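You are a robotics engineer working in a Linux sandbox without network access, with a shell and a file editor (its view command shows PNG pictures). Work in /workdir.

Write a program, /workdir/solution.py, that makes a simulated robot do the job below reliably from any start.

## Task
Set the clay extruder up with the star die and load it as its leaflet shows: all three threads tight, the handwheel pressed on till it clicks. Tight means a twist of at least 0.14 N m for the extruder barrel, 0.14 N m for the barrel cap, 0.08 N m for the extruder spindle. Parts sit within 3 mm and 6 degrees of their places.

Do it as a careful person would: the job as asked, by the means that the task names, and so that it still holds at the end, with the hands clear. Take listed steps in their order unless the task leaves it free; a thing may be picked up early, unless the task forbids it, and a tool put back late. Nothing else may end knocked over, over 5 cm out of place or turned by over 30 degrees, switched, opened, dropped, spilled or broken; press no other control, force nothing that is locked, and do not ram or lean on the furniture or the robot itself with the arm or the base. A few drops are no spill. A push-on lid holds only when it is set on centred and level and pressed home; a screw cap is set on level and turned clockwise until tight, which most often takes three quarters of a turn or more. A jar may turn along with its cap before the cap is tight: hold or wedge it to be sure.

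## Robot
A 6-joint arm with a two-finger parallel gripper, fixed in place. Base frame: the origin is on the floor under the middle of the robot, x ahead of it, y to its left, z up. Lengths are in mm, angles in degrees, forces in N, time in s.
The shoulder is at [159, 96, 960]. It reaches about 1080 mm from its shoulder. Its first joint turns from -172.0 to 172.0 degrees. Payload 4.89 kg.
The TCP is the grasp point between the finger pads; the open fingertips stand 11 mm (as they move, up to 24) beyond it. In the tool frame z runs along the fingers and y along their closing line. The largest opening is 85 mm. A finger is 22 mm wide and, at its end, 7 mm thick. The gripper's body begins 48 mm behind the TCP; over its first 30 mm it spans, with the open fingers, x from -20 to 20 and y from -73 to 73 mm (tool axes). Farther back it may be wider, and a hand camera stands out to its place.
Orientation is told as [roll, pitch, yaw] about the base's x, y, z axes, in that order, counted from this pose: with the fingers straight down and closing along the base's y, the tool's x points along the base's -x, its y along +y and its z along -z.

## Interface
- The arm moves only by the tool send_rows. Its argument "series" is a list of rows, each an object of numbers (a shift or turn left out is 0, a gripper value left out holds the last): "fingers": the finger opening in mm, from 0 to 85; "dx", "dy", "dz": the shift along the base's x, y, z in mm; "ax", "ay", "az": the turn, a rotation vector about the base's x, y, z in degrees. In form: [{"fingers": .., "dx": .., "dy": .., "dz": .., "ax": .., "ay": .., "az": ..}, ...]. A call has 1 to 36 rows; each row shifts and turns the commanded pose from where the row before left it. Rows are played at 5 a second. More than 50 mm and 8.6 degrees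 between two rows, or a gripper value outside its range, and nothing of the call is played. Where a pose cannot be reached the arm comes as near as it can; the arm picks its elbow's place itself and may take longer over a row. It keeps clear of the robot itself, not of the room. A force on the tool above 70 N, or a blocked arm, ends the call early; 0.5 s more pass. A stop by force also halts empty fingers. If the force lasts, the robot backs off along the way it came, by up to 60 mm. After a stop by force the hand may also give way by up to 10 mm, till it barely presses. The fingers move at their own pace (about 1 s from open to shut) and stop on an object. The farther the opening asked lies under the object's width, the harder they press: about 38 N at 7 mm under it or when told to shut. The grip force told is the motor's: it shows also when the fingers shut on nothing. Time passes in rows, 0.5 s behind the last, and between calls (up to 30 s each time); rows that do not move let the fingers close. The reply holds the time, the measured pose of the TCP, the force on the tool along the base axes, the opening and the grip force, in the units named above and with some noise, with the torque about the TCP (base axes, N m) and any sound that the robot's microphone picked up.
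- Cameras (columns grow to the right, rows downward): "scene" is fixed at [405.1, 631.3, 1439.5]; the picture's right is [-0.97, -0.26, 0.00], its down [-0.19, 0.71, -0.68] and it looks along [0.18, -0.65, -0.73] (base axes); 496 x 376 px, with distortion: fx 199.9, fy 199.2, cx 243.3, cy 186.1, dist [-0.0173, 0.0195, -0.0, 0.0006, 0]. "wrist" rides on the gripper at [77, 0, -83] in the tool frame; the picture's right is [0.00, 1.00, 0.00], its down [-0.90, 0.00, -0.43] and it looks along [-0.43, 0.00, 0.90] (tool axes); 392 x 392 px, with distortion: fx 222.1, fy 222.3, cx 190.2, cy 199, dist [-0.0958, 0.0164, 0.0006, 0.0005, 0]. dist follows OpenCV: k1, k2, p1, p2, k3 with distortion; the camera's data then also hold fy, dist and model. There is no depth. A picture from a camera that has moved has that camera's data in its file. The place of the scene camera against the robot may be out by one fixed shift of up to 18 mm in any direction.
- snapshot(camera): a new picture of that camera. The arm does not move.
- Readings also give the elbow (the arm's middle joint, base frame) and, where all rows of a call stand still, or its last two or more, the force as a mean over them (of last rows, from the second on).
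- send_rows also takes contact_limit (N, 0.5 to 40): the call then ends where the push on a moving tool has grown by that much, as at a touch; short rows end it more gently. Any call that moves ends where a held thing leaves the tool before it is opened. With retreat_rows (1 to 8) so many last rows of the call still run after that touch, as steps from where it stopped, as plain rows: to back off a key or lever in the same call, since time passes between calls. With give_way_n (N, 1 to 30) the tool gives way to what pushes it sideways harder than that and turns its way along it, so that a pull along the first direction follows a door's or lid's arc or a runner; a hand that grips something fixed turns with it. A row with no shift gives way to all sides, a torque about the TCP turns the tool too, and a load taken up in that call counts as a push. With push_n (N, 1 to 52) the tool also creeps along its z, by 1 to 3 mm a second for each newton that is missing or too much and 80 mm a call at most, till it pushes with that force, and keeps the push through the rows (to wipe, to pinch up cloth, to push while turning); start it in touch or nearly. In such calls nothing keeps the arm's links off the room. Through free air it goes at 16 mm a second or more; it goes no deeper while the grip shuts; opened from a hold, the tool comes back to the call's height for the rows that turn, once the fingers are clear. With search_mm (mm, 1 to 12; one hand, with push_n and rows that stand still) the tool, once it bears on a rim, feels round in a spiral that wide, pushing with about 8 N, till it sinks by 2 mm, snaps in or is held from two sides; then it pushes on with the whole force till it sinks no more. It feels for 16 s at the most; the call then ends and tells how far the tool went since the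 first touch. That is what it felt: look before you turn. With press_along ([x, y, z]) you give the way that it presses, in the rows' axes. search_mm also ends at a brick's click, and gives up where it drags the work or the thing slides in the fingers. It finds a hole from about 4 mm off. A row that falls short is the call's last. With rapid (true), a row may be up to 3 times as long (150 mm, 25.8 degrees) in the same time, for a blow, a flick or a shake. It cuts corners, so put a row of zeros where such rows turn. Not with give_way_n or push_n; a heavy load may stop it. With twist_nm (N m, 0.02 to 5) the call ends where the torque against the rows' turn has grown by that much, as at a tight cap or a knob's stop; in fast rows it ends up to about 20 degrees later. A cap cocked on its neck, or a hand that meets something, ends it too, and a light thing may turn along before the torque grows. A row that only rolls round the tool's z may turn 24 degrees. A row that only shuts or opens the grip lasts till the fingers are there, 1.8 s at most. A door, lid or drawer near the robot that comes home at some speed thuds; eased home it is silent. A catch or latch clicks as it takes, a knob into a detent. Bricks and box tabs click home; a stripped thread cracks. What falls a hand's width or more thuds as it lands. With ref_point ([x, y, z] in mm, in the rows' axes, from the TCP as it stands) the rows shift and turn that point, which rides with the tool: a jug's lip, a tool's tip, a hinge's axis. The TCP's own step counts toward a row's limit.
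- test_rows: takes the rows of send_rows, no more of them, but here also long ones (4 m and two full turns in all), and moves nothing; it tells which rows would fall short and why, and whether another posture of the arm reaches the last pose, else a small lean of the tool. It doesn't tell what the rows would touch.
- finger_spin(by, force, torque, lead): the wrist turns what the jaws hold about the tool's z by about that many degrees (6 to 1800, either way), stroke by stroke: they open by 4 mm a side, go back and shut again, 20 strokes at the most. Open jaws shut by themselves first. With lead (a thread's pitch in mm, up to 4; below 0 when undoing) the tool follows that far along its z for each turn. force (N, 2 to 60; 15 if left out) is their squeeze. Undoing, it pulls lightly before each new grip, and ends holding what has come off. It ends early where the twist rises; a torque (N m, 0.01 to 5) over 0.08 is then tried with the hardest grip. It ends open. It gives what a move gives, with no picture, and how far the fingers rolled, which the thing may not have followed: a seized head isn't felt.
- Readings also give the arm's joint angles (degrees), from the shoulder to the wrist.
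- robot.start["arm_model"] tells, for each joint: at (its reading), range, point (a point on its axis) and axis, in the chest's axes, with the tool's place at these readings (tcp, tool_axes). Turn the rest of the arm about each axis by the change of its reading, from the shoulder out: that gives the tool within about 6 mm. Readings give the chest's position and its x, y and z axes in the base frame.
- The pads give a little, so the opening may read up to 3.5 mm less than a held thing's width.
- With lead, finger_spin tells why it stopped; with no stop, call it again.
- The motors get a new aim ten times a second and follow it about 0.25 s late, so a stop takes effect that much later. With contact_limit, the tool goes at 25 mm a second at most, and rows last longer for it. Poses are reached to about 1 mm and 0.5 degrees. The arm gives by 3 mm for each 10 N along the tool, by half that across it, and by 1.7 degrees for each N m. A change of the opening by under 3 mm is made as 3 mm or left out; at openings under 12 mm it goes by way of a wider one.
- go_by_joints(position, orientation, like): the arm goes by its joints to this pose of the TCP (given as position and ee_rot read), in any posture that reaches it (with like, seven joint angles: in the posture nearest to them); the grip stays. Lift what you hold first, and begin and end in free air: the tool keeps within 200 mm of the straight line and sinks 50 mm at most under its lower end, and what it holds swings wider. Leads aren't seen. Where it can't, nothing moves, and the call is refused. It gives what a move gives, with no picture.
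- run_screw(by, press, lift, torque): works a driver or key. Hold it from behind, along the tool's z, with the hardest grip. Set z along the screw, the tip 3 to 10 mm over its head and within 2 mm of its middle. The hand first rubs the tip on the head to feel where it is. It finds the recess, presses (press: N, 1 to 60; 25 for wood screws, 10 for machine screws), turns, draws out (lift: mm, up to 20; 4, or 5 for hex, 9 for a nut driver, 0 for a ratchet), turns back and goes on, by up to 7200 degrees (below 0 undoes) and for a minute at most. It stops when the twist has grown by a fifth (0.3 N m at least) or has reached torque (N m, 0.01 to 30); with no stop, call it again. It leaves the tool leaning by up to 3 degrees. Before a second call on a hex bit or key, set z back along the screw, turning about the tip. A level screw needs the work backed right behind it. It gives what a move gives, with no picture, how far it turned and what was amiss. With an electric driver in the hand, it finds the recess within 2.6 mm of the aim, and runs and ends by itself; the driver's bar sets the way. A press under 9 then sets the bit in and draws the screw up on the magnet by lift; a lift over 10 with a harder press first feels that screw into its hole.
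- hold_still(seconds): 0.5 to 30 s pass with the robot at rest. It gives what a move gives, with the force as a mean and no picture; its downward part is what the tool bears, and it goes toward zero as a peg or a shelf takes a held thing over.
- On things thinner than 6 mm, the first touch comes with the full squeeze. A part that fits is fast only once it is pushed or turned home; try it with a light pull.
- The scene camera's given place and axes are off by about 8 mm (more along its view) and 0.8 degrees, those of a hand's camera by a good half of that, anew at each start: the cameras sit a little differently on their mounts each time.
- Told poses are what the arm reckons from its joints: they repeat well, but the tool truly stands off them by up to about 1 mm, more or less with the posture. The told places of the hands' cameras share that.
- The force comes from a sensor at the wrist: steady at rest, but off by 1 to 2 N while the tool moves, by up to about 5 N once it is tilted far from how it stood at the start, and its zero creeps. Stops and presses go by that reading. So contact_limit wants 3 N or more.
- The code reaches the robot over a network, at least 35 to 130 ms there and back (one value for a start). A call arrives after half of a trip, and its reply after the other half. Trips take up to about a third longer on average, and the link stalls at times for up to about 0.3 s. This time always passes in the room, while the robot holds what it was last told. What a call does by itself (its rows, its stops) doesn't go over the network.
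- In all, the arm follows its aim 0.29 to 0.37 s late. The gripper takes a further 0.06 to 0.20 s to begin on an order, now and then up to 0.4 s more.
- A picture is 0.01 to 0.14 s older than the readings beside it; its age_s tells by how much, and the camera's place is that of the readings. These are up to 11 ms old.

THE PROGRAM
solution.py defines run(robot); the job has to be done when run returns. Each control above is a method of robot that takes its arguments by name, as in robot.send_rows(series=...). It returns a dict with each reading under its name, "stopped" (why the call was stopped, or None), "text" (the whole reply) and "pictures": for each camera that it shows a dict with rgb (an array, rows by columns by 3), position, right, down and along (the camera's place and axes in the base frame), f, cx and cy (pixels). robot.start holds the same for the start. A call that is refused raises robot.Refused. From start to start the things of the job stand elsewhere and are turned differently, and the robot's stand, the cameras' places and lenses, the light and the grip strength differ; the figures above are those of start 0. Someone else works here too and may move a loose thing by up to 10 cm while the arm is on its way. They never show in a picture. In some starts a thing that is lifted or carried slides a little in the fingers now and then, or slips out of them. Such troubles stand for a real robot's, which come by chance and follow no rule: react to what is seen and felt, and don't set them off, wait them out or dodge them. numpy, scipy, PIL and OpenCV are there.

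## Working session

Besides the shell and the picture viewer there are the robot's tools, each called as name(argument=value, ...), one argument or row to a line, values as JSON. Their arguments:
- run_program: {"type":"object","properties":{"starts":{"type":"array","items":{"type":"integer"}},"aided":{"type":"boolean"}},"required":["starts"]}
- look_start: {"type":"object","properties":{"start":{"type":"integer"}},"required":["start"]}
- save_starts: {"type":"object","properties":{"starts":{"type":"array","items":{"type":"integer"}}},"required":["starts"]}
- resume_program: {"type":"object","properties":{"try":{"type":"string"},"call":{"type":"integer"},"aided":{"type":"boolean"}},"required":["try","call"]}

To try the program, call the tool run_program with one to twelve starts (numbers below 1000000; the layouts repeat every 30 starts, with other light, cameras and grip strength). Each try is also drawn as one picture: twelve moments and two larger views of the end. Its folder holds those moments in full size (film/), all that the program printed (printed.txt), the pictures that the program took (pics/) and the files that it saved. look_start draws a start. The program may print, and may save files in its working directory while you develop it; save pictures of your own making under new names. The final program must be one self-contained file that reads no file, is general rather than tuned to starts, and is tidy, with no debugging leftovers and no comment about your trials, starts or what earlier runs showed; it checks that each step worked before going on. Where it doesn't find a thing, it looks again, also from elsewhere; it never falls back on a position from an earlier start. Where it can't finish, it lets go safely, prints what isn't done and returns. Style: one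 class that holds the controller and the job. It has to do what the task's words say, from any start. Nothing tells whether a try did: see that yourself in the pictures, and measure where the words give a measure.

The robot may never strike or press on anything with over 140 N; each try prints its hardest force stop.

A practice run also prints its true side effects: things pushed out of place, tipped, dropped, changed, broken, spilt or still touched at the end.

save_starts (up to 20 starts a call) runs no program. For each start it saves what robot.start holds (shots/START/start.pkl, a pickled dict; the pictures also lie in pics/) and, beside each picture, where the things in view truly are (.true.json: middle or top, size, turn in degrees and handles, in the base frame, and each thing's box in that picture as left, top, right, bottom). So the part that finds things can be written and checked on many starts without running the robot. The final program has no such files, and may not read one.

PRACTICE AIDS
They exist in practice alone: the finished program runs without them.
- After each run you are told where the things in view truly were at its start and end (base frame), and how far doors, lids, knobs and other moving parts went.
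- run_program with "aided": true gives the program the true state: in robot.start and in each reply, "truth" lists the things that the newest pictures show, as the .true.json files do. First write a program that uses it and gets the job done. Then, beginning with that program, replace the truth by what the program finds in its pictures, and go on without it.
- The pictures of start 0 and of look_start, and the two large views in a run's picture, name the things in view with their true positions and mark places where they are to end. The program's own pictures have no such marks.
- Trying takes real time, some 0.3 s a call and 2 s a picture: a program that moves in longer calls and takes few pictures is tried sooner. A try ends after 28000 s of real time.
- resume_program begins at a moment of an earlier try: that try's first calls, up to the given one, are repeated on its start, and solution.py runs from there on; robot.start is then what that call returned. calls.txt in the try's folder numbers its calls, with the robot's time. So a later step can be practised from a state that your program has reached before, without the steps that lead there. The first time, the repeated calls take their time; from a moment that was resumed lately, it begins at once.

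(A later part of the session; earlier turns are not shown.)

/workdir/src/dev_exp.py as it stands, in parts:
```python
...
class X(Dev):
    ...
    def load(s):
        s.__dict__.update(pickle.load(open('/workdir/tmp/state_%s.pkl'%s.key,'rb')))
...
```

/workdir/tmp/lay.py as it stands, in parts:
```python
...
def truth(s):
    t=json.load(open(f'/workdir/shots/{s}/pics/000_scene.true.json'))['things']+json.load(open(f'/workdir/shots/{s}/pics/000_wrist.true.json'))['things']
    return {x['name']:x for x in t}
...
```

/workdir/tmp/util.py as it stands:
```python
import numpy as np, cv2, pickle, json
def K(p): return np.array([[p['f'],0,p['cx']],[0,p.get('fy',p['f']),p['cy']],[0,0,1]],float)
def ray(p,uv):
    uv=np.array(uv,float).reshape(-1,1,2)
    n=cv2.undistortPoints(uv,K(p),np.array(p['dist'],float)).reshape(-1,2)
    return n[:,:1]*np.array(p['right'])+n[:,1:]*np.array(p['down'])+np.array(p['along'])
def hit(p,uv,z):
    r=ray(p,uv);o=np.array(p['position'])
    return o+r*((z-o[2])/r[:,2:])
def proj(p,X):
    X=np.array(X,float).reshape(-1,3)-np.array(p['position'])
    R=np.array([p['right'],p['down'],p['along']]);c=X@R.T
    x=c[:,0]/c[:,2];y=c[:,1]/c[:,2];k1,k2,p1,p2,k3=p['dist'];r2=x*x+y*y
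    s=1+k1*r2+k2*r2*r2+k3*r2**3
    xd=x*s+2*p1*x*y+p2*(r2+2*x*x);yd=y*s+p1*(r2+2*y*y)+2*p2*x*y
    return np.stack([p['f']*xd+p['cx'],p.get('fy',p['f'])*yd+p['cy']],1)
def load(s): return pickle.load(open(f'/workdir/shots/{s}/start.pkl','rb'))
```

```bash
cd /workdir; cat src/dev_base.py src/dev_collect.py src/dev_exp.py src/exp.py; cat tmp/off.py tmp/d1.py tmp/c.py tmp/v.py
```

```text
import pickle, time
NAMES={'star die':'die','nylon seal':'seal','pink clay log':'pink log','yellow clay log':'yellow log','teal clay log':'teal log','white piston':'piston','extruder barrel':'barrel','barrel cap':'cap','extruder spindle':'spindle','red handwheel':'handwheel','ribbon die':'ribbon die','hair die':'hair die'}
def true_pose(t):
    R=turn([0,0,t['yaw']+180*(t['name']=='extruder spindle' and t['tilt']>45)])@turn([0,t['tilt'],0])
    return make_pose(np.array(t['centre'])+[0,0,0]-R[:,2]*t['size'][2]/2,R)
class Dev(ExtruderJob):
    n=0; tag=''; truth=None
    def note(s,r):
        if s.truth is None: s.truth={}
        for t in r.get('truth',[]): s.truth[t['name']]=t
    def show(s,tag=''):
        l=s.state
        print('  ',tag,'t',l['time_s'],'p',l['position'],'e',l['ee_rot'],'F',l['force'],'T',l['torque'],'w',l['width'],'g',l['grip_force'],'stop',l['stopped'], '| '+' '.join(x for x in l['text'].split('\n') if x.split(':')[0] not in ('time_s','position','ee_rot','force','torque','width','grip_force','joint angles','elbow','chest position','chest axes',"joints allow a turn about the tool's z of") and x!=l['stopped']))
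    def look(s,camera='wrist'):
        r=s.robot.snapshot(camera=camera); s.note(r)
        class Fake:
            def snapshot(_,camera): return r
        real=s.robot; s.robot=Fake()
        try: v=super().look(camera)
        finally: s.robot=real
        s.n+=1
        pickle.dump(dict(pic=r['pictures'][camera],camera=camera,tool=s.tool,width=s.state['width'],truth=r.get('truth'),tag=s.tag,bench=s.bench,mount=s.mount,held=s.held,loose=dict(s.loose),stack=s.stack_top),open(f'v{s.n:03d}.pkl','wb'))
        return v
def run(robot):
    j=Dev(robot); j.note(robot.start)
    pic=robot.start['pictures']['scene']
    sc,j.bench=j.match_bench(read_picture(pic,camera_pose(pic))); print(sc,j.bench[:3,3])
    j.tag='first'; v=j.look_at(apply(j.bench,[40,0,53]),330); j.show()
    print(solve_arm(j.tool[None])[0],j.state['joint angles'])
    sc,b=j.match_bench(v); print(sc,b[:3,3],turn_of(b[:3,:3]))
    t=j.truth['spindle block']; R=turn([0,0,t['yaw']]); j.bench=make_pose(np.array([*t['centre'][:2],740])-R@[150,10,0],R); print(j.bench[:3,3])
    j.tag='survey'
    for p in ([-110,-110,0],[160,-110,0],[150,120,0],[-110,120,0]):
        j.look_at(apply(j.bench,p),300)
    j.loose={NAMES[k]:true_pose(t) for k,t in j.truth.items() if k in NAMES}
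    seat=apply(j.bench,[0,0,57]); pan=solve_arm(make_pose(seat,HAND_DOWN)[None])[0][0,0]
    j.tag='calib'
    for roll,h,tilt,dx in ((-150,35,0,0),(-90,110,0,0),(-30,35,0,0),(0,60,-22,30),(30,110,0,0),(90,35,0,0),(150,110,0,0)):
        R=hand_rotation(pan-roll,tilt); P=make_pose(seat+UP*h-R[:,0]*dx,R)
        if j.clearance(P,85)[0]<5: print('skip',roll); continue
        j.travel(P); print(np.round((invert(P)@j.tool)[:3,3],1)); j.look()
    for name in ['die','seal','pink log','yellow log','teal log','piston','cap','handwheel','barrel','spindle']:
        if name not in j.loose: print('no',name); continue
        c=apply(j.loose[name],[0,0,SHAPES[name][-1][2]/2])
        tilts=np.array([0,10,-10,20,-20,30,40]); yaws=range(0,360,15)
        Rs=[hand_rotation(y,t) for t in tilts for y in yaws]
        P=np.array([make_pose(c-R[:,2]*70,R) for R in Rs])
        cost=np.repeat(abs(tilts),24)*5+0.2*j.turn_cost(P)+1000*np.maximum(8-j.clearance(P,85),0)
        cost+=300*(1-j.in_sight((P@j.mount)[:,:3,3],c+ring(12,0,6),name))
        if cost.min()>999: print('cannot',name); continue
        j.tag=name
        try: j.travel(P[cost.argmin()]); j.look()
        except RuntimeError as e: print(name,e); j.show()
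np.set_printoptions(suppress=True,linewidth=200)

GR={'die':(28,7,3),'seal':(28,6,2.5),'pink log':(21.2,13,9),'yellow log':(21.2,13,9),'teal log':(21.2,13,9),'piston':(22,11,7.5),'cap':(41,10,4),'handwheel':(48,15,10),'barrel':(30,75,58),'spindle':(26,46,41)}
import os
class X(Dev):
    def find_seat(s,v):
        G=grid(np.arange(-14,14.1,1),np.arange(-14,14.1,1),0)+apply(s.bench,[0,0,SEAT_TOP])
        f=v['red']-v['blue']
        a=sample(f,project(v,G[:,None]+ring(15,0,16))).mean(1)-sample(f,project(v,G[:,None]+ring(23,-3,16))).mean(1)
        return fit_shape(v,'seat',slide(make_pose(G[a.argmax()])),3,hand_mask(v,8))['pose'][:3,3]
    def calibrate(s):
        seat=apply(s.bench,[0,0,SEAT_TOP]); pan=solve_arm(make_pose(seat,HAND_DOWN)[None])[0][0,0]; obs=[]
        s.tag='calib'
        for roll,h,dx in ((-150,30,77),(-90,25,0),(-60,130,77),(30,30,77),(90,25,0),(120,130,77)):
            R=hand_rotation(pan-roll); P=make_pose(seat+UP*h-R[:,0]*dx,R)
            if s.clearance(P,85)[0]<5: print('skip',roll); continue
            s.travel(P); v=s.look(); obs.append((s.tool,project(v,s.find_seat(v))))
        def res(x):
            m=s.mount@make_pose(x[:3],turn(x[3:6]))
            return np.r_[np.ravel([project(dict(s.lens,pose=T@m),x[6:9])-px for T,px in obs]),x[:3]*.03,x[3:6]*.3,x[8]-seat[2]]
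        r=least_squares(res,np.r_[np.zeros(6),seat]);x=r.x
        s.mount=s.mount@make_pose(x[:3],turn(x[3:6])); print('calib',x[:6].round(2),(x[6:]-seat).round(2),r.fun[:-7].std().round(2))
        s.bench[:2,3]=x[6:8]
    def boot(s):
        s.note(s.robot.start)
        pic=s.robot.start['pictures']['scene']
        sc,s.bench=s.match_bench(read_picture(pic,camera_pose(pic)))
        s.tag='first'; s.look_at(apply(s.bench,[40,0,53]),330)
        t=s.truth['spindle block']; R=turn([0,0,t['yaw']]); s.bench=make_pose(np.array([*t['centre'][:2],740])-R@[150,10,0],R)
        s.sync(); s.calibrate(); s.sync()
    def sync(s,only=None):
        for k,t in s.truth.items():
            if k in NAMES and (only is None or NAMES[k]==only): s.loose[NAMES[k]]=true_pose(t)
    def tr(s,*names):
        for k,t in s.truth.items():
            if NAMES.get(k) in names: print('   truth',k,apply(invert(s.bench),t['centre']).round(1),'yaw',t['yaw'],'tilt',t['tilt'],t['foot_top_z'])
    def save(s):
        pickle.dump({k:getattr(s,k) for k in ('bench','mount','loose','held','stack_top','opening','truth','aim')},open('/workdir/tmp/state_%s.pkl'%s.key,'wb'))
    def load(s):
        s.__dict__.update(pickle.load(open('/workdir/tmp/state_%s.pkl'%s.key,'rb')))
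    def grasp_at(s,c,R,width,floor,smax=16):
        t=np.arccos(min(1,-R[2,2])); u=-np.sign(R[2,0])*min(6,np.degrees(t)/4)
        d=min(smax,(c[2]-floor-(11-abs(u))*np.sin(t))/np.cos(t))
        return make_pose(c-R@[u,0,tip_reach(width)-d],R)
    def pick(s,name,yaws=range(0,360,10),tilt=0,c=None,floor=None,squeeze=8,fine=True,smax=30):
        w,h,fl=GR[name]; P=s.loose[name]
        mk=lambda P,y: s.grasp_at(apply(P,[0,0,h if c is None else c]),hand_rotation(y,tilt),w,P[2,3]+fl if floor is None else floor,smax)
        G=np.array([mk(P,y) for y in yaws]); op=w+20
        up=np.array([shifted(g,-g[:3,2]*45) for g in G]); V=np.array([shifted(g,UP*45-g[:3,0]*77) for g in G]) if fine else up
        room=np.minimum.reduce([s.clearance(x,op,None,name) for x in (G,up,V)])
        k=np.argmax(np.minimum(room,7)*100-s.turn_cost(G)*.3-np.abs(solve_arm(G)[0][:,5])*.5); y=list(yaws)[k]; print('pick',name,y,room[k].round(1))
        s.set_fingers(op); s.tag=name; s.travel(V[k]); v=s.look(); old=P; s.sync(name); P=s.loose[name]
        if np.linalg.norm(P-old)>4: print('moved'); return s.pick(name,yaws,tilt,c,floor,squeeze,fine,smax)
        if fine:
            if P[2,3]<745: P[2,3]=740
            f=fit_shape(v,name,slide(P),2,hand_mask(v,4)); print('  fit',f['numbers'].round(2))
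            if np.abs(f['numbers']).max()<1.7: P=f['pose']
        g=mk(P,y); s.travel(shifted(g,-g[:3,2]*45)); s.move(shifted(g,-g[:3,2]*12)); s.move(g,3,contact_limit=6,rest=2)
        s.set_fingers(w-squeeze); s.show('grip')
        H=invert(s.tool)@P; H[1,3]-=apply(H,[0,0,h if c is None else c])[1]; s.held=(name,H); del s.loose[name]; print('  held',H[:3,3].round(2))
        s.move(shifted(s.aim,UP*35),8); s.tag='held '+name; s.look()
    def over(s,foot,yaws=range(0,360,10),roll=0,up=15):
        name,H=s.held; Rt=H[:3,:3].T
        a=H[:3,2]; tilt=np.degrees(np.arctan2(-a[0],-a[2]))
        T=np.array([make_pose(foot-R@H[:3,3],R) for R in [hand_rotation(y,tilt) for y in yaws]])
        room=np.minimum(s.clearance(shifted(T,UP*up),s.state['width']+15),s.clearance(T,s.state['width']+15,None,'stack'))
        k=np.argmax(np.minimum(room,7)*100-np.abs(solve_arm(T)[0][:,5]-roll)); print('over',list(yaws)[k],round(tilt,1),room[k].round(1)); assert room[k]>-3
        s.travel(shifted(T[k],UP*(up+10))); s.move(shifted(T[k],UP*up),rest=2); s.foot('over'); return T[k]
    def foot(s,tag):
        print('  ',tag,'foot',apply(invert(s.bench),(s.tool@s.held[1])[:3,3]).round(2) if s.held else None,'F',s.state['force'],'T',s.state['torque'],'w',s.state['width'],s.extra())
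    def extra(s):
        l=s.state; return ' '.join(x for x in l['text'].split('\n') if x.split(':')[0] not in ('time_s','position','ee_rot','force','torque','width','grip_force','joint angles','elbow','chest position','chest axes',"joints allow a turn about the tool's z of"))
    def release(s,by=14,up=30):
        s.set_fingers(s.state['width']+by); s.foot('open'); name=s.held[0]; s.held=None
        s.aim=s.tool; s.move(shifted(s.aim,-s.aim[:3,2]*up)); s.tag='placed '+name; s.look(); s.tr(name)
    def seat(s,z): return apply(s.bench,[0,0,z])
    def settle(s,goal,tol=0.45):
        for _ in range(4):
            e=goal[:3,3]-s.tool[:3,3]; e[2]=0
            if np.linalg.norm(e)<tol: break
            s.move(shifted(s.aim,e+UP*(0.8 if _%2==0 else -0.8)),rest=2)
        print('   settle',_,(goal[:3,3]-s.tool[:3,3]).round(2))
    def st(s,tag,r=None):
        if r is not None: s.state=r
        print('  ',tag,'tcp',apply(invert(s.bench),s.tool[:3,3]).round(1),'foot',apply(invert(s.bench),(s.tool@s.held[1])[:3,3]).round(1) if s.held else '',s.state['ee_rot'],'F',s.state['force'],'T',s.state['torque'],'w',s.state['width'],'g',s.state['grip_force'],'t',s.state['time_s'],s.extra())
    def pick_lying(s,name,c,alpha):
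        P=s.loose[name]; yaw=np.degrees(np.arctan2(P[1,2],P[0,2])); w=GR[name][0]; best=None
        for y,t in ((yaw+180,alpha),(yaw,-alpha)):
            g=s.grasp_at(apply(P,[0,0,c]),hand_rotation(y,t),w,742,16)
            room=s.clearance([g,shifted(g,UP*40)],w+20,None,name).min(); print('  option',round(y),t,room.round(1))
            if best is None or room>best[0]: best=room,g
        g=best[1]; s.set_fingers(w+20); s.tag=name; s.travel(shifted(g,UP*45)); s.look(); s.sync(name)
        if np.linalg.norm(P-s.loose[name])>4: print('moved'); return s.pick_lying(name,c,alpha)
        s.move(shifted(g,UP*12)); s.move(g,3,contact_limit=6,rest=2); s.set_fingers(w-12); s.st('grip')
        H=invert(s.tool)@P; H[1,3]=0; s.held=(name,H); del s.loose[name]
        s.move(shifted(s.aim,UP*50),8); s.tag='held '+name; s.look(); s.tr(name); s.st('lifted')
    def free_spot(s):
        G=apply(s.bench,grid(range(-220,240,15),range(-160,180,15),0))
        room=np.minimum(s.room_distance(G+UP*5),75)
        r=np.linalg.norm(G[:,:2]-ARM_FOOT[:2],axis=1)
        k=np.argmax(room-0.1*np.abs(r-600)); print('spot',apply(invert(s.bench),G[k]),room[k]); return G[k]
    def yaws(s,tag):
        r=s.robot.snapshot(camera='wrist'); s.note(r); print('    ',tag,[(NAMES[t['name']],t['yaw'],t['tilt'],t['foot_top_z'][0]) for t in r['truth'] if NAMES.get(t['name']) in ('barrel','cap','spindle','handwheel') and t['centre'][2]>790])
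def run(robot):
    j=X(robot); j.key='k'; j.load(); j.aim=j.tool; j.yaws('start')
    for f in (5,10,15,20,25,30,40):
        j.send([{}]*8,push_n=f); j.st('push %d'%f)
        if 'click' in j.state['text']: break
    j.yaws('pressed'); j.aim=j.tool
    j.send([{}]*8,push_n=1); j.st('relax'); j.aim=j.tool
    for k in range(3):
        j.move(shifted(j.aim,UP*1),rest=3); j.st('pull')
    j.yaws('pulled')
    j.move(shifted(j.aim,-UP*3),rest=3)
    j.release(20,60)
    j.look_at(j.seat(150),250)
import sys,glob,pickle,cv2,numpy as np,os,types
SRC=sorted(glob.glob('/workdir/src/[0-9]*.py'))
S=types.ModuleType('S');exec(compile(''.join(open(f).read() for f in SRC)+open('/workdir/src/dev_base.py').read(),'core','exec'),S.__dict__)
open('/workdir/tmp/core_now.py','w').write(''.join(open(f).read() for f in SRC))
from m import mont
def job(run):
    d=pickle.load(open(sorted(glob.glob(f'/workdir/runs/{run}/v*.pkl'))[0],'rb'))
    st=pickle.load(open('/workdir/shots/0/start.pkl','rb'))
    class R: start=st
    j=S.ExtruderJob(R);j.mount=d['mount'];j.lens=S.read_picture(d['pic'],np.eye(4));return j
def views(run): return [pickle.load(open(f,'rb')) for f in sorted(glob.glob(f'/workdir/runs/{run}/v*.pkl'))]
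def view(j,d):
    v=S.read_picture(d['pic'],d['tool']@j.mount);v['rgb']=np.asarray(d['pic']['rgb'],np.float32);v['tool']=d['tool'];v['opening']=d['width'];return v
from off import *
import time
np.set_printoptions(suppress=True,linewidth=200,precision=2)
M=pickle.load(open('mounts.pkl','rb'))
def prep(j,d,b,table=None,foot=200):
    v=view(j,d)
    H,W=v['light'].shape
    P=S.apply(S.invert(b),S.on_plane(v,np.mgrid[:H,:W][::-1].reshape(2,-1).T,740)).reshape(H,W,3)
    seen=(P[...,0]>-360)&(P[...,0]<294)&(P[...,1]>-198)&(P[...,1]<foot)
    hand=S.covered(v,[S.apply(v['tool'],s) for s in S.hand_solids(v['opening'])],4)
    seen&=~hand
    if table is None: table=np.median(v['tint'][seen],0)
    v['raw']=S.colour_maps(v,table)
    seen&=~S.covered(v,[S.apply(b,S.box(*x)) for x in S.FURNITURE]+[S.apply(b,S.cylinder(18,50,55))],1)
    v['maps']={k:np.where(seen,m,np.float32(S.UNSEEN)) for k,m in v['raw'].items()};v['seen']=seen
    return v,table
REST={'barrel':(95.5,755+9),'spindle':(90,753)}
if __name__=='__main__':
  R={};F={};t0=time.time();n=0
  for r in list(M)[int(sys.argv[1])::2]:
    j=job(r);j.mount=M[r];V=views(r);b=V[-1]['bench'];table=None;T={}
    for i,d in enumerate(V):
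        for t in d['truth']:
            if t['name'] in S.NAMES: T[S.NAMES[t['name']]]=S.true_pose(t)
        if i in (6,8,9,10,13,15,17): continue
        v,table=prep(j,d,b,table,195 if r[-2:] in ('t1','35','38','39') else 235);n+=1
        for name in S.SHAPES:
            tilt,h=REST.get(name,(0,740));C=S.candidates(v,name,tilt,h,tilt>0)
            c=lambda P:S.apply(P,[0,0,S.SHAPES[name][-1][2]/2])
            vis=0
            if name in T:
                m=S.covered(v,[S.apply(T[name],S.cylinder(*x)) for x in S.SHAPES[name]],0);px=S.project(v,S.apply(T[name],np.vstack([S.cylinder(*x) for x in S.SHAPES[name]])))
                vis=v['seen'][m].mean() if m.any() and px.min()>0 and px.max()<391 else 0
            hit=False
            for s,P in C:
                if name in T and np.linalg.norm((c(P)-c(T[name]))[:2])<8 and P[:3,2]@T[name][:3,2]>.9:
                    if not hit and vis>.9: R.setdefault(name,[]).append([s,*(c(P)-c(T[name]))[:2],np.degrees(np.cross(P[:3,2],T[name][:3,2])[2]),np.linalg.norm(c(P)-v['pose'][:3,3])])
                    hit=True
                else:
                    near=min(T,key=lambda k:np.linalg.norm((S.apply(T[k],S.middle(k))-S.apply(P,S.middle(name)))[:2]));dd=np.linalg.norm((S.apply(T[near],S.middle(near))-S.apply(P,S.middle(name)))[:2])
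                    F.setdefault(name,[]).append((round(s,2),near if dd<30 else tuple(S.apply(S.invert(b),c(P))[:2].round().tolist()),r[-2:],i+1))
            if vis>.9 and not hit: print('miss',r,i+1,name,round(np.linalg.norm(c(T[name])-v['pose'][:3,3])))
  print((time.time()-t0)/n)
  for k,a in R.items():
    a=np.array(a);e=np.hypot(a[:,1],a[:,2]);print('%-11s'%k,len(a),'score',np.percentile(a[:,0],[0,5,50]),'err',np.percentile(e,[50,95,100]),'yaw',np.percentile(abs(a[:,3]),[50,100]))
    print('      false',sorted(F.get(k,[]),key=lambda x:-x[0])[:4])
from off import *
from z2 import crop
import sys
# c.py run z w scale cols idx...
run=sys.argv[1];ims=[]
for i in sys.argv[6:]:
    d=pickle.load(open(f'/workdir/runs/{run}/v{int(i):03d}.pkl','rb'))
    v=S.read_picture(d['pic'],d['tool']@d['mount']) if d['camera']=='wrist' else S.read_picture(d['pic'],S.camera_pose(d['pic']))
    z=sys.argv[2]
    p=S.apply(d['tool'],[0,0,float(z[1:])]) if z[0]=='t' else S.apply(d['bench'],eval(z) if ',' in z else [0,0,float(z)])
    im=crop(v,p,int(sys.argv[3]),float(sys.argv[4]));cv2.putText(im,i+' '+d['tag'],(5,15),0,0.5,(0,0,255),2);ims.append(im)
mont(ims,int(sys.argv[5]),'a.png')
import sys,glob,pickle,cv2,numpy as np
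from m import mont
# v.py run scale cols idx...
run=sys.argv[1];sc=float(sys.argv[2]);cols=int(sys.argv[3]);ims=[]
fs=sorted(glob.glob(f'/workdir/runs/{run}/v*.pkl')) if len(sys.argv)==4 else [f'/workdir/runs/{run}/v{int(i):03d}.pkl' for i in sys.argv[4:]]
for f in fs:
    d=pickle.load(open(f,'rb'))
    im=cv2.resize((255*(d['pic']['rgb'][:,:,::-1]/255.)**.8).astype(np.uint8),None,fx=sc,fy=sc,interpolation=cv2.INTER_AREA if sc<1 else cv2.INTER_CUBIC)
    cv2.putText(im,f[-7:-4]+' '+d['tag'],(5,15),0,0.5,(0,0,255),2);ims.append(im)
mont(ims,cols,'/workdir/tmp/a.png')
```

View /workdir/start0/pics/000_scene.png

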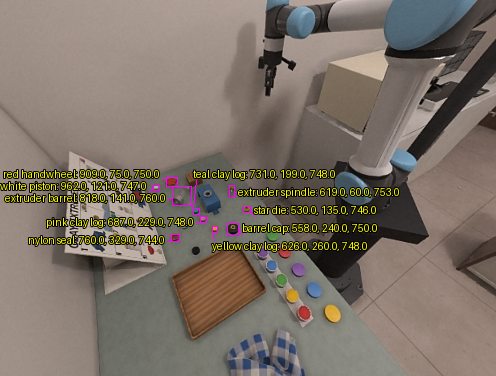

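```bash
cd /workdir; ls runs; ls runs/007_start30 | head -40; ls shots/0 shots/0/pics; python3 -c "
import json
d=json.load(open('shots/0/pics/000_scene.true.json'))
print(json.dumps(d)[:5000])"
```

```text
002_start1
004_start4
005_start16
006_start1
006_start4
007_start30
007_start32
007_start33
007_start35
007_start38
007_start39
007_start41
007_start46
007_start48
007_start49
007_start50
007_start53
008_start30
009_start30
010_start30
011_start30
012_start30
013_start30
014_start30
015_start30
016_start30
017_start30
018_start30
019_start30
020_start30
021_start30
022_start30
calls.txt
film
film.png
pics
printed.txt
solution.py
v001.pkl
v002.pkl
v003.pkl
v004.pkl
v005.pkl
v006.pkl
v007.pkl
v008.pkl
v009.pkl
v010.pkl
v011.pkl
v012.pkl
v013.pkl
v014.pkl
v015.pkl
v016.pkl
v017.pkl
v018.pkl
v019.pkl
v020.pkl
v021.pkl
v022.pkl
shots/0:
pics
start.pkl

shots/0/pics:
000_scene.json
000_scene.png
000_scene.true.json
000_wrist.json
000_wrist.png
000_wrist.true.json
{"time_s": 0.0, "things": [{"name": "star die", "centre": [530.0, 135.0, 746.0], "size": [28.0, 28.0, 13.0], "yaw": 60.0, "tilt": 0, "foot_top_z": [740.0, 753.0], "box": [243, 206, 250, 212]}, {"name": "nylon seal", "centre": [760.0, 329.0, 744.0], "size": [28.0, 28.0, 9.0], "yaw": 124.0, "tilt": 0, "foot_top_z": [740.0, 749.0], "box": [171, 234, 179, 241]}, {"name": "pink clay log", "centre": [687.0, 229.0, 748.0], "size": [21.0, 21.0, 16.0], "yaw": 117.0, "tilt": 0, "foot_top_z": [740.0, 756.0], "box": [200, 216, 206, 222]}, {"name": "yellow clay log", "centre": [626.0, 260.0, 748.0], "size": [21.0, 21.0, 16.0], "yaw": -90.0, "tilt": 0, "foot_top_z": [740.0, 756.0], "box": [212, 226, 217, 232]}, {"name": "teal clay log", "centre": [731.0, 199.0, 748.0], "size": [21.0, 21.0, 16.0], "yaw": -142.0, "tilt": 0, "foot_top_z":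 [740.0, 756.0], "box": [193, 208, 199, 214]}, {"name": "white piston", "centre": [962.0, 121.0, 747.0], "size": [22.0, 22.0, 14.0], "yaw": -86.0, "tilt": 0, "foot_top_z": [740.0, 754.0], "box": [153, 185, 159, 190]}, {"name": "extruder barrel", "centre": [818.0, 141.0, 760.0], "size": [46.0, 46.0, 90.0], "yaw": -94.0, "tilt": 96, "foot_top_z": [733.0, 788.0], "box": [172, 186, 191, 205]}, {"name": "barrel cap", "centre": [558.0, 240.0, 750.0], "size": [42.0, 42.0, 20.0], "yaw": 177.0, "tilt": 0, "foot_top_z": [740.0, 760.0], "box": [227, 223, 238, 235]}, {"name": "extruder spindle", "centre": [619.0, 60.0, 753.0], "size": [26.0, 26.0, 63.0], "yaw": 103.0, "tilt": 90, "foot_top_z": [740.0, 766.0], "box": [229, 185, 234, 197]}, {"name": "red handwheel", "centre": [909.0, 75.0, 750.0], "size": [54.0, 48.0, 21.0], "yaw": 156.0, "tilt": 0, "foot_top_z": [740.0, 761.0], "box": [166, 177, 177, 186]}]}
```

```bash
cd /workdir/tmp; cat m.py; python3 v.py 007_start46 0.8 5 1 2 3 4 5 6 7 12 13 14 18 19 20 21 22; cat lay.py | head -30; python3 - <<'E'
import pickle
d=pickle.load(open('/workdir/shots/0/start.pkl','rb'))
print(d.keys()); print(d['text'][:1500]); print({k:(v if k!='rgb' else v.shape) for k,v in d['pictures']['wrist'].items()})
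E
```

```text
import sys,pickle,cv2,numpy as np,os
def mont(ims,cols,out):
    h=max(i.shape[0] for i in ims);w=max(i.shape[1] for i in ims)
    rows=(len(ims)+cols-1)//cols
    M=np.zeros((h*rows,w*cols,3),np.uint8)
    for k,i in enumerate(ims): M[k//cols*h:k//cols*h+i.shape[0],k%cols*w:k%cols*w+i.shape[1]]=i
    cv2.imwrite(out,M)
if __name__=='__main__':
    d=sys.argv[1];sc=float(sys.argv[2]);cols=int(sys.argv[3]);ims=[]
    for n in sys.argv[4:]:
        p=pickle.load(open(f'{d}/{n}.pkl','rb'))
        im=cv2.resize(p['rgb'][:,:,::-1],None,fx=sc,fy=sc,interpolation=cv2.INTER_CUBIC)
        cv2.putText(im,n,(5,20),0,0.6,(0,0,255),2);ims.append(im)
    mont(ims,cols,'/workdir/tmp/a.png')
from util import *
from scipy.spatial.transform import Rotation as Rot
import itertools
FIX={'spindle block':(150,0),'hair die':(-185,125),'ribbon die':(-65,125),'green lid':(-279,-145),'red lid':(-352,-145),'wooden tray':(-330,105)}
def truth(s):
    t=json.load(open(f'/workdir/shots/{s}/pics/000_scene.true.json'))['things']+json.load(open(f'/workdir/shots/{s}/pics/000_wrist.true.json'))['things']
    return {x['name']:x for x in t}
def rz(a):
    c,s=np.cos(np.radians(a)),np.sin(np.radians(a));return np.array([[c,-s],[s,c]])
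def ortho(p,z,x0=-100,x1=1200,y0=-900,y1=900,r=3):
    X,Y=np.meshgrid(np.arange(x0,x1,r),np.arange(y0,y1,r))
    P=np.stack([X.ravel(),Y.ravel(),np.full(X.size,z)],1)
    uv=proj(p,P).astype(np.float32)
    uv[(P-p['position'])@p['along']<100]=-1
    return cv2.remap(p['rgb'],uv[:,0].reshape(X.shape),uv[:,1].reshape(X.shape),cv2.INTER_LINEAR),X,Y
def frame(s):
    D=truth(s)
    for k in FIX:
        if k in D:
            a=D[k]['yaw'];return np.array(D[k]['centre'][:2])-rz(a)@FIX[k],a
    return None
if __name__=='__main__':
    for s in range(30):
        f=frame(s)
        if f is not None: print(s,f[0].round(),f[1],(rz(-f[1])@(f[0]-[60,0])).round())
        else:
            p=load(s)['pictures']['scene'];im,X,Y=ortho(p,800);im=im.astype(float)
            m=((im[...,2]>1.5*im[...,0])&(im[...,2]>im[...,1]*1.25)&(im[...,2]>40)).astype(np.uint8)
            n,l,st,c=cv2.connectedComponentsWithStats(m)
            print(s,'?',[(int(X[0,0]+3*c[i,0]),int(Y[0,0]+3*c[i,1]),int(st[i,4]*9)) for i in range(1,n) if st[i,4]*9>4000])
dict_keys(['stopped', 'text', 'time_s', 'position', 'ee_rot', 'force', 'torque', 'width', 'grip_force', 'joint angles', 'elbow', 'chest position', 'chest axes', 'pictures', 'arm_model'])
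time_s: 0.0
position: [532.9, -293.4, 1072.6]
ee_rot: [0.0, 0.0, 0.0]
force: [0.0, 0.0, 0.0]
torque: [0.0, 0.0, 0.0]
width: 85.2
grip_force: 0.0
joint angles: [-45.8, 7.3, 0.0, 92.6, 99.9, 90.0, -45.8]
elbow: [102.1, -34.0, 1381.9]
chest position: [-0.2, 0.1, 960.0]
chest axes: [[1.0, 0.0, 0.0], [0.0, 1.0, 0.0], [0.0, 0.0, 1.0]]
{'position': array([ 456. , -293.2, 1156. ]), 'right': array([ 1.1e-03,  1.0e+00, -9.0e-04]), 'down': array([ 9.019e-01, -5.000e-04,  4.320e-01]), 'along': array([ 0.432 , -0.0014, -0.9019]), 'f': 222.1, 'cx': 190.2, 'cy': 199.0, 'fy': 222.3, 'dist': array([-0.0958,  0.0164,  0.0006,  0.0005,  0.    ]), 'model': 'radial', 'age_s': 0.121, 'rgb': (392, 392, 3)}
```

View /workdir/tmp/a.png

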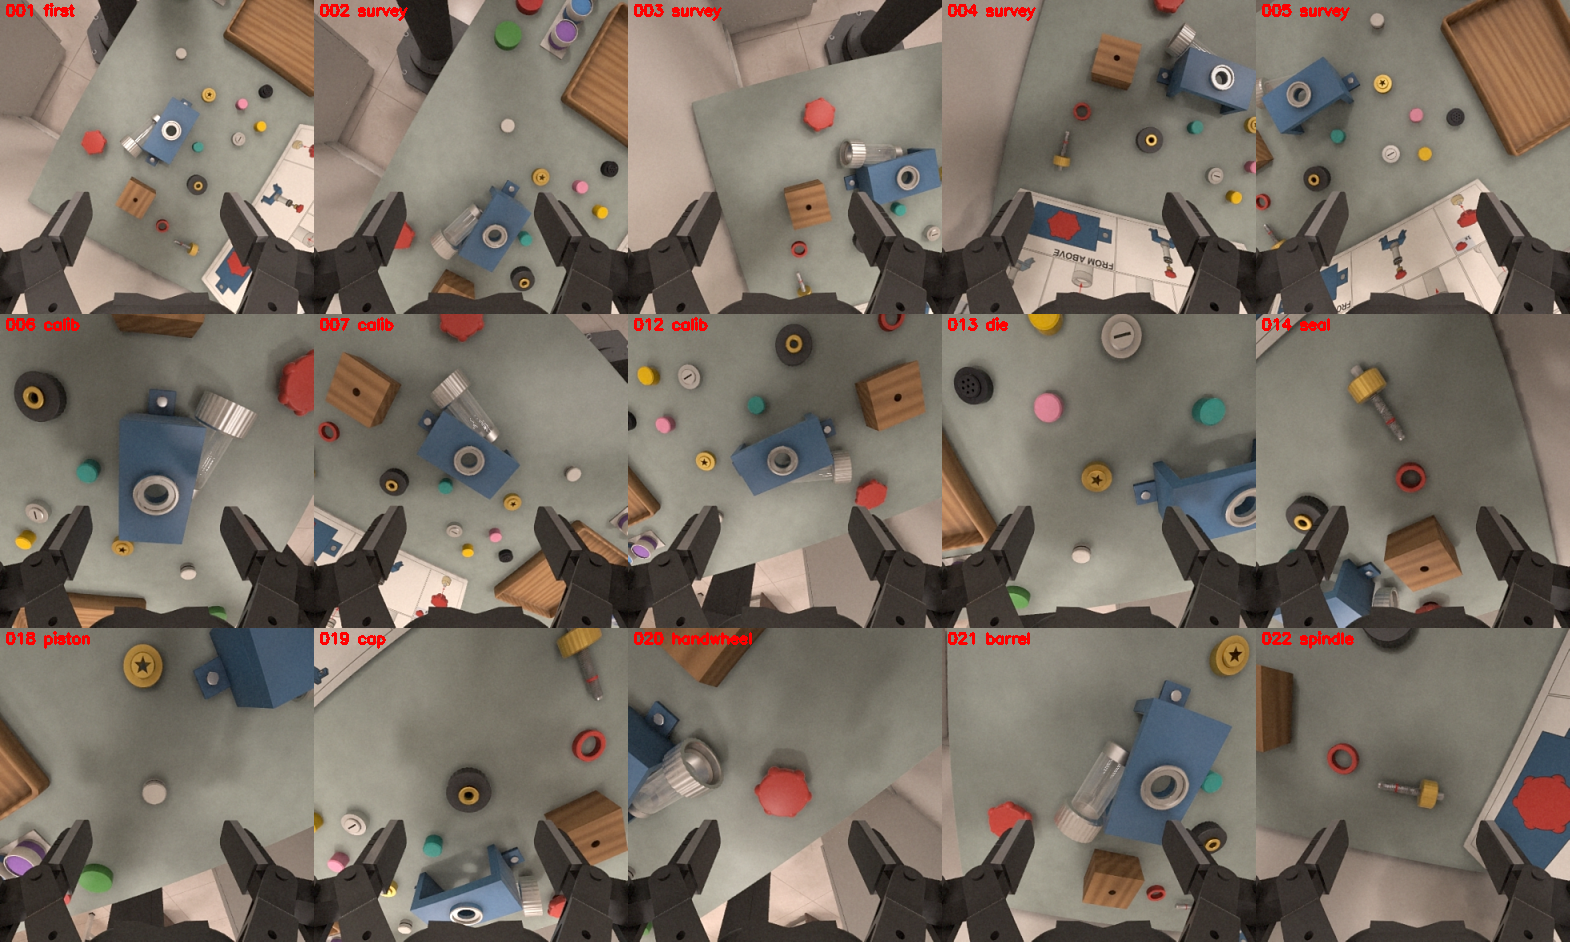

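```bash
cd /workdir/tmp; cat lay2.py util.py; python3 lay.py; python3 - <<'E'
from lay import *
N=['star die','nylon seal','pink clay log','yellow clay log','teal clay log','white piston','extruder barrel','barrel cap','extruder spindle','red handwheel']
for s in range(30):
    D=truth(s); print(s,[n for n in N if n not in D],[n for n in D if n not in N])
E
```

```text
from lay import *
names=['star die','nylon seal','pink clay log','yellow clay log','teal clay log','white piston','extruder barrel','barrel cap','extruder spindle','red handwheel']
col=[(0,160,200),(0,0,160),(180,100,255),(0,220,255),(150,150,0),(200,200,200),(255,0,0),(0,0,0),(0,128,0),(0,0,255)]
im=np.full((900,1400,3),255,np.uint8)
def px(u,v): return (int(700+2*u),int(500-2*v))
for a,b in [((-57,-32),(57,32)),((120,-30),(180,30)),((-170,233),(250,240))]: cv2.rectangle(im,px(*a),px(*b),(100,100,100),2)
for u in (-185,-65): cv2.circle(im,px(u,125),28,(100,100,100),2)
for s in range(30):
    f=frame(s)
    if f is None: continue
    D=truth(s);o=''
    for n,c in zip(names,col):
        if n in D:
            q=rz(-f[1])@(np.array(D[n]['centre'][:2])-f[0]); cv2.circle(im,px(*q),7,c,-1)
            if n in('extruder barrel','extruder spindle'):
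                a=D[n]['yaw']-f[1];o+=f' {n[9:]} {q.round()} {a}';d=rz(a)@[40,0]
                cv2.arrowedLine(im,px(*(q-d)),px(*(q+d)),c,1)
    print(s,o)
cv2.imwrite('a.png',im)
import numpy as np, cv2, pickle, json
def K(p): return np.array([[p['f'],0,p['cx']],[0,p.get('fy',p['f']),p['cy']],[0,0,1]],float)
def ray(p,uv):
    uv=np.array(uv,float).reshape(-1,1,2)
    n=cv2.undistortPoints(uv,K(p),np.array(p['dist'],float)).reshape(-1,2)
    return n[:,:1]*np.array(p['right'])+n[:,1:]*np.array(p['down'])+np.array(p['along'])
def hit(p,uv,z):
    r=ray(p,uv);o=np.array(p['position'])
    return o+r*((z-o[2])/r[:,2:])
def proj(p,X):
    X=np.array(X,float).reshape(-1,3)-np.array(p['position'])
    R=np.array([p['right'],p['down'],p['along']]);c=X@R.T
    x=c[:,0]/c[:,2];y=c[:,1]/c[:,2];k1,k2,p1,p2,k3=p['dist'];r2=x*x+y*y
    s=1+k1*r2+k2*r2*r2+k3*r2**3
    xd=x*s+2*p1*x*y+p2*(r2+2*x*x);yd=y*s+p1*(r2+2*y*y)+2*p2*x*y
    return np.stack([p['f']*xd+p['cx'],p.get('fy',p['f'])*yd+p['cy']],1)
def load(s): return pickle.load(open(f'/workdir/shots/{s}/start.pkl','rb'))
0 ? [(677, 165, 5985)]
1 [847.  68.] -45.0 [508. 605.]
2 ? [(689, 5, 5562)]
3 ? [(756, -11, 5931)]
4 [ 547. -400.] -90.0 [400. 487.]
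5 [705. 140.] -45.0 [358. 555.]
6 [634. 140.] -45.0 [307. 505.]
7 [740. 104.] -45.0 [407. 554.]
8 [811. 104.] -45.0 [457. 605.]
9 [811. 104.] -45.0 [457. 605.]
10 [705. 139.] -45.0 [358. 554.]
11 [400. 597.] 0.0 [340. 597.]
12 [400. 497.] 0.0 [340. 497.]
13 [669. 104.] -45.0 [358. 504.]
14 [500. 497.] 0.0 [440. 497.]
15 ? [(621, 147, 5661)]
16 [669.  33.] -45.0 [408. 454.]
17 [740.  33.] -45.0 [457. 504.]
18 [400. 497.] 0.0 [340. 497.]
19 [ 547. -500.] -90.0 [500. 487.]
20 [811. 175.] -45.0 [408. 655.]
21 ? []
22 [650. 397.] 0.0 [590. 397.]
23 ? []
24 [811. 104.] -45.0 [457. 605.]
25 ? [(661, 110, 4374)]
26 [776.  68.] -45.0 [458. 554.]
27 [740.  33.] -45.0 [457. 504.]
28 [634.  68.] -45.0 [357. 454.]
29 [669.  33.] -45.0 [408. 454.]
0 [] []
1 ['pink clay log'] ['clay tub strip', 'blue lid', 'tea towel', 'purple lid', 'red lid', 'wooden tray', 'green lid']
2 [] []
3 [] []
4 [] ['wooden tray', 'clay tub strip', 'hair die', 'tea towel', 'red lid', 'purple lid']
5 [] ['hair die', 'wooden tray', 'green lid', 'ribbon die', 'red lid', 'clay tub strip']
6 [] ['clay tub strip', 'wooden tray', 'red lid', 'green lid', 'purple lid', 'hair die']
7 [] ['green lid', 'spindle block', 'red lid', 'ribbon die']
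8 ['pink clay log'] ['green lid', 'red lid', 'purple lid', 'clay tub strip']
9 [] ['red lid', 'green lid', 'purple lid', 'clay tub strip', 'blue lid', 'wooden tray']
10 [] ['spindle block', 'green lid']
11 [] ['spindle block', 'green lid']
12 [] ['spindle block']
13 [] ['clay tub strip', 'blue lid', 'tea towel', 'purple lid', 'red lid', 'wooden tray']
14 [] ['green lid', 'spindle block', 'ribbon die', 'hair die', 'red lid']
15 [] []
16 [] ['wooden tray', 'clay tub strip', 'tea towel', 'hair die', 'purple lid', 'red lid']
17 [] ['green lid', 'red lid', 'spindle block', 'ribbon die']
18 [] ['spindle block', 'green lid', 'ribbon die', 'hair die']
19 ['nylon seal', 'pink clay log', 'yellow clay log', 'teal clay log', 'white piston'] ['wooden tray', 'clay tub strip', 'tea towel', 'purple lid', 'blue lid', 'red lid', 'hair die', 'green lid']
20 [] ['green lid', 'red lid', 'hair die', 'ribbon die', 'purple lid', 'clay tub strip']
21 [] []
22 [] ['green lid']
23 [] []
24 [] ['green lid', 'red lid', 'purple lid', 'clay tub strip', 'blue lid', 'wooden tray']
25 [] []
26 [] ['clay tub strip', 'purple lid', 'blue lid', 'red lid', 'green lid', 'wooden tray']
27 [] ['spindle block', 'green lid', 'ribbon die']
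28 [] ['clay tub strip', 'red lid', 'purple lid', 'green lid', 'blue lid', 'wooden tray']
29 [] ['hair die', 'wooden tray', 'green lid', 'ribbon die', 'red lid', 'clay tub strip']
```

```bash
cd /workdir/runs; for r in 01[0-9]_start30 02*_start30; do grep -l finger_spin $r/calls.txt; done; for r in 013 014 017 019; do echo == $r; tail -n 22 ${r}_start30/solution.py | sed -n '/^def run/,$p'; cut -c1-330 ${r}_start30/printed.txt | head -24; done
```

```text
015_start30/calls.txt
016_start30/calls.txt
017_start30/calls.txt
018_start30/calls.txt
019_start30/calls.txt
020_start30/calls.txt
021_start30/calls.txt
022_start30/calls.txt
== 013
def run(robot):
    j=X(robot); j.key='a'; j.load(); j.aim=j.tool; j.key='b'
    j.pick_lying('barrel',48,45)
    T=j.over(j.free_spot(),up=10); j.look(); j.tr('barrel')
    j.move(shifted(T,-UP*5),0.8,contact_limit=4); j.st('down')
    j.release(20,60); j.sync('barrel'); j.save()
    j.pick('barrel',squeeze=12)
    T=j.over(j.seat(55),up=25); j.settle(T); j.look(); j.key='c'; j.save()
  option 86 45 -16.1
  option -94 -45 -3.2
   grip tcp [81.4 87.7 30.2] foot  [0.3, 45.0, -93.8] F [-0.8, -0.7, -1.8] T [0.27, -0.07, -0.13] w 30.8 g 38.7 t 238.6 mean force: [-0.76, -0.41, -1.59]
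   truth extruder barrel [78.3 91.3 69. ] yaw -96.0 tilt 96 [782.0, 837.0]
   lifted tcp [81.1 87.6 79.2] foot [ 48.7 125.   73.7] [0.3, 45.0, -93.8] F [-0.1, -0.9, -2.8] T [0.3, -0.01, -0.07] w 30.8 g 39.2 t 241.0 
spot [ 110. -160.    0.] 75.0
over 350 -51.0 -88.1
Traceback (most recent call last):
  File "solution.py", line 673, in run
    T=j.over(j.free_spot(),up=10); j.look(); j.tr('barrel')
  File "solution.py", line 636, in over
    s.travel(shifted(T[k],UP*(up+10))); s.move(shifted(T[k],UP*up),rest=2); s.foot('over'); return T[k]
    ~~~~~~~~^^^^^^^^^^^^^^^^^^^^^^^^^^
  File "solution.py", line 484, in travel
    stopped = self.follow(self.route(goal, 30.0 if self.held else 42.0), rest=2)
                          ~~~~~~~~~~^^^^^^^^^^^^^^^^^^^^^^^^^^^^^^^^^^^
  File "solution.py", line 480, in route
    raise RuntimeError('no free way for the arm')
RuntimeError: no free way for the arm
== 014
def run(robot):
    j=X(robot); j.key='a'; j.load(); j.aim=j.tool; j.key='b'
    j.pick_lying('barrel',48,45)
    T=j.over(j.free_spot(),up=10); j.look(); j.tr('barrel')
    j.move(shifted(T,-UP*5),0.8,contact_limit=4); j.st('down')
    j.release(20,60); j.sync('barrel'); j.save()
    j.pick('barrel',squeeze=12)
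    T=j.over(j.seat(55),up=25); j.settle(T); j.look(); j.key='c'; j.save()
  option 86 45 -16.1
  option -94 -45 -3.2
   grip tcp [81.4 87.7 29.8] foot  [0.3, 45.0, -93.8] F [-0.7, -0.6, -1.8] T [0.24, -0.06, -0.13] w 30.8 g 38.7 t 238.6 mean force: [-0.7, -0.29, -1.56]
   truth extruder barrel [78.3 91.3 70. ] yaw -96.0 tilt 96 [782.0, 837.0]
   lifted tcp [81.1 87.8 79.2] foot [ 48.7 125.1  74.1] [0.3, 45.0, -93.8] F [0.0, -0.8, -2.6] T [0.26, -0.01, -0.06] w 30.8 g 39.2 t 241.0 
spot [ 110. -160.    0.] 75.0
over 340 51.0 38.0
   over foot [ 110.28 -159.87    9.54] F [1.0, -1.5, -1.0] T [0.12, 0.02, 0.15] w 30.8 mean force: [1.24, -1.54, -0.94]
   truth extruder barrel [ 110.1 -159.8   55. ] yaw 160.0 tilt 0 [750.0, 840.0]
   down tcp [ 100.9 -163.9   48.3] foot [ 110.2 -159.5   -0.4] [0.0, -51.0, -19.9] F [2.0, -1.7, 0.9] T [0.21, 0.2, 0.14] w 30.8 g 38.8 t 254.4 stopped in row 16: the force on the tool changed by as much as was asked; the commanded pose now lies on the row's line, as far along as the tool got
   open foot [ 110.22 -159.53   -0.36] F [1.7, -1.4, 0.6] T [0.14, 0.17, 0.13] w 51.2 mean force: [1.91, -1.58, 0.65]
   truth extruder barrel [ 109.4 -159.1   45. ] yaw 160.0 tilt 0 [740.0, 830.0]
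pick barrel 340 57.5
  fit [-0.69 -0.66]
   grip t 272.7 p [661.7, -58.7, 822.6] e [0.0, -0.1, -19.9] F [0.5, 0.3, -0.4] T [-0.04, 0.07, 0.03] w 31.5 g 38.6 stop None | mean force: [0.4, 0.21, -0.54]
  held [-0.41  0.   82.6 ]
over 0 0.1 63.8
   over foot [-0.47 -0.57 80.5 ] F [0.7, -0.3, -1.7] T [0.03, 0.08, 0.03] w 31.5 mean force: [0.71, -0.34, -2.0]
   settle 1 [  0.04  -0.24 -26.2 ]
== 017
def run(robot):
    j=X(robot); j.key='d'; j.load()
    for name in ('pink log','yellow log','teal log','piston'):
        j.pick(name,squeeze=3); T=j.over(j.seat(140),up=6); j.settle(T); j.look()
        j.move(shifted(j.aim,-UP*(6+GR[name][2]-1)),0.8,contact_limit=3); j.st('down')
        j.release(12,25); j.move(shifted(j.aim,-j.aim[:3,0]*77),20,rest=3); j.look(); j.tr(name)
    j.key='e'; j.save()
    j.pick('cap',squeeze=12); T=j.over(j.seat(140),up=6); j.settle(T); j.look()
    j.move(shifted(j.aim,-UP*25),1,contact_limit=4); j.st('down'); j.look(); j.tr('cap'); j.key='f'; j.save()
pick pink log 40 7.3
  fit [-0.09 -0.42]
   grip t 414.8 p [687.4, 228.5, 773.8] e [-0.2, -0.2, 40.1] F [0.2, -0.7, -1.3] T [0.07, 0.01, 0.02] w 21.2 g 17.9 stop None | mean force: [0.14, -0.73, -1.04]
  held [ 0.44  0.05 33.8 ]
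over 0 0.2 15.6
   over foot [  0.19   0.12 146.3 ] F [1.0, -0.5, -1.2] T [0.06, 0.15, 0.02] w 21.2 mean force: [1.05, -0.56, -1.32]
   settle 0 [ 0.02 -0.19 -6.3 ]
   down tcp [  0.3   0.4 165.3] foot [  0.4   0.2 131.5] [-0.4, -0.6, 0.2] F [0.8, -0.7, -1.0] T [0.08, 0.12, 0.02] w 21.2 g 17.9 t 427.3 
   open foot [  0.26   0.22 131.6 ] F [0.2, -1.0, -0.5] T [0.12, 0.03, 0.01] w 33.2 mean force: [0.49, -0.75, -0.8]
   truth pink clay log [-0.2  0.  79. ] yaw 58.0 tilt 4 [810.0, 828.0]
   truth pink clay log [-0.2  0.  79. ] yaw 58.0 tilt 4 [810.0, 828.0]
pick yellow log 10 28.9
  fit [-0.06 -0.66]
   grip t 444.5 p [625.7, 259.4, 773.7] e [-0.1, 0.1, 9.9] F [0.9, -0.2, -0.9] T [0.02, 0.12, 0.0] w 20.8 g 17.4 stop None | mean force: [1.01, -0.37, -0.86]
  held [-0.29  0.02 33.7 ]
over 0 -0.1 15.4
   over foot [  0.21  -0.31 146.5 ] F [0.4, -0.8, -1.7] T [0.09, 0.06, 0.02] w 20.8 mean force: [0.77, -0.68, -1.56]
   settle 0 [ 0.07  0.13 -6.5 ]
   down tcp [ -0.2  -0.5 166.1] foot [  0.1  -0.5 132.4] [-0.4, 0.1, -0.2] F [1.0, 0.2, -1.1] T [-0.04, 0.13, 0.02] w 20.8 g 17.2 t 456.9 
   open foot [  0.07  -0.45 132.4 ] F [0.8, 0.0, -0.9] T [-0.02, 0.1, 0.02] w 33.2 mean force: [0.85, -0.03, -1.11]
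   truth yellow clay log [-0.2  0.  95. ] yaw -116.0 tilt 4 [826.0, 844.0]
   truth yellow clay log [-0.2  0.  95. ] yaw -116.0 tilt 4 [826.0, 844.0]
pick teal log 20 4.8
  fit [0.05 0.41]
== 019
def run(robot):
    j=X(robot); j.key='f'; j.load(); j.aim=j.tool; j.yaws('start')
    j.send([{'az':a} for a in (8,8,0,0)],push_n=6); j.st('back'); j.yaws('back')
    j.send([{'az':a} for a in [-8]*8+[0,0]],push_n=6); j.st('twist'); j.yaws('fwd')
    for k in range(3):
        j.st('spin',robot.finger_spin(by=300,force=30,torque=0.2,lead=1.5)); j.yaws('spin')
    j.st('spin',robot.finger_spin(by=600,force=30,torque=0.2,lead=1.5)); j.yaws('spin')
    j.aim=j.tool; j.set_fingers(25); j.st('grip')
    for k in range(40):
        s=j.send([{'az':-3}]+[{}]*2); print(j.state['ee_rot'][2],j.state['torque'][2],j.extra()[32:],end='; ')
        if k%5==4: j.yaws('')
     start [('barrel', -179.0, 0, 790.0), ('cap', 166.0, 0, 875.0)]
   back tcp [ -0.2  -0.3 161.5] foot [  0.1   0.1 134.9] [-0.2, 0.2, 15.8] F [-0.1, 0.2, 4.7] T [-0.04, 0.29, -0.15] w 40.8 g 39.1 t 565.4 mean force: [-0.38, 0.13, 5.71]
     back [('barrel', -167.0, 0, 790.0), ('cap', -178.0, 0, 875.0)]
   twist tcp [ -0.5   0.1 161.2] foot [  0.    0.  134.6] [-0.2, 0.2, -47.6] F [2.3, 2.5, 5.4] T [-0.05, 0.27, 0.05] w 40.8 g 38.6 t 568.4 mean force: [2.43, 2.65, 5.51]
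     fwd [('barrel', -167.0, 0, 790.0), ('cap', 119.0, 0, 874.0)]
   spin tcp [ -0.   -0.1 160.7] foot [  0.    0.3 134.1] [0.3, 0.7, 12.2] F [1.3, 0.1, -0.8] T [-0.04, 0.19, 0.03] w 60.8 g 0.0 t 599.0 mean force: [1.09, -0.06, -0.79] fingers rolled: 300.0 strokes: 4
     spin [('barrel', -167.0, 0, 790.0), ('cap', 179.0, 0, 873.0)]
   spin tcp [  0.4  -1.1 160. ] foot [  0.4  -1.7 133.4] [-0.6, 0.3, -107.7] F [0.8, 0.0, -0.6] T [-0.03, 0.11, 0.02] w 60.8 g 0.0 t 620.5 mean force: [0.96, 0.39, -0.8] fingers rolled: 300.0 strokes: 3
     spin [('barrel', -167.0, 0, 790.0), ('cap', -122.0, 0, 872.0)]
   spin tcp [  0.1   0.  159.5] foot [  0.5  -0.1 132.9] [-0.2, 0.6, -47.2] F [0.7, 0.1, -1.0] T [-0.03, 0.1, 0.01] w 60.8 g 0.1 t 650.8 mean force: [0.35, 0.0, -1.11] fingers rolled: 300.0 strokes: 3
     spin [('barrel', -167.0, 0, 790.0), ('cap', -61.0, 0, 871.0)]
   spin tcp [  0.2  -0.2 159.5] foot [  0.1   0.4 132.9] [0.8, 0.5, 14.5] F [0.7, -0.7, -1.2] T [0.06, 0.1, 0.02] w 60.8 g 0.1 t 678.0 mean force: [0.87, -0.71, -1.03] fingers rolled: 101.0 strokes: 4 stopped: the twist at the wrist rose to the torque asked for
     spin [('barrel', -174.0, 0, 790.0), ('cap', 179.0, 0, 870.0)]
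   grip tcp [  0.3  -0.1 159.6] foot [  0.1   0.5 133. ] [0.8, 0.5, 14.5] F [0.9, -0.8, -0.7] T [0.09, 0.12, 0.02] w 40.5 g 39.2 t 679.7 mean force: [0.81, -0.82, -0.98]
12.0 0.24 ; 8.9 0.26 ; 6.1 0.26 ; 2.8 0.26 ; 0.9 0.79 ;       [('barrel', -179.0, 0, 790.0), ('cap', 166.0, 0, 870.0)]
-1.6 1.03 ; -5.0 0.88 ; -8.2 0.82 ; -11.0 0.74 ; -14.4 0.61 ;       [('barrel', -179.0, 0, 790.0), ('cap', 166.0, 0, 870.0)]
-17.6 0.54 ; -20.4 0.46 ; -24.1 0.29 ; -27.0 0.35 ; -29.4 0.65 ;       [('barrel', -179.0, 0, 790.0), ('cap', 166.0, 0, 870.0)]
-31.7 1.04 ; -34.9 0.88 ; -38.3 0.81 ; -41.0 0.72 ; -44.4 0.64 ;       [('barrel', -179.0, 0, 790.0), ('cap', 166.0, 0, 870.0)]
-47.5 0.6 ; -50.5 0.61 ; -53.1 0.66 ; -56.4 0.59 ; -59.6 0.66 ;       [('barrel', -179.0, 0, 790.0), ('cap', 166.0, 0, 870.0)]
-62.5 0.64 ; -65.5 0.68 ; -68.2 0.71 ; -71.1 0.66 ; -74.6 0.64 ;       [('barrel', -179.0, 0, 790.0), ('cap', 166.0, 0, 870.0)]
-77.4 0.56 ; -80.5 0.44 ; -84.2 0.26 ; -86.8 0.42 ; -89.0 0.78 ;       [('barrel', -179.0, 0, 790.0), ('cap', 166.0, 0, 870.0)]
-91.9 1.0 ; -95.1 0.89 ; -98.2 0.82 ; -101.0 0.73 ; -104.4 0.62 ;       [('barrel', -179.0, 0, 790.0), ('cap', 166.0, 0, 870.0)]
```

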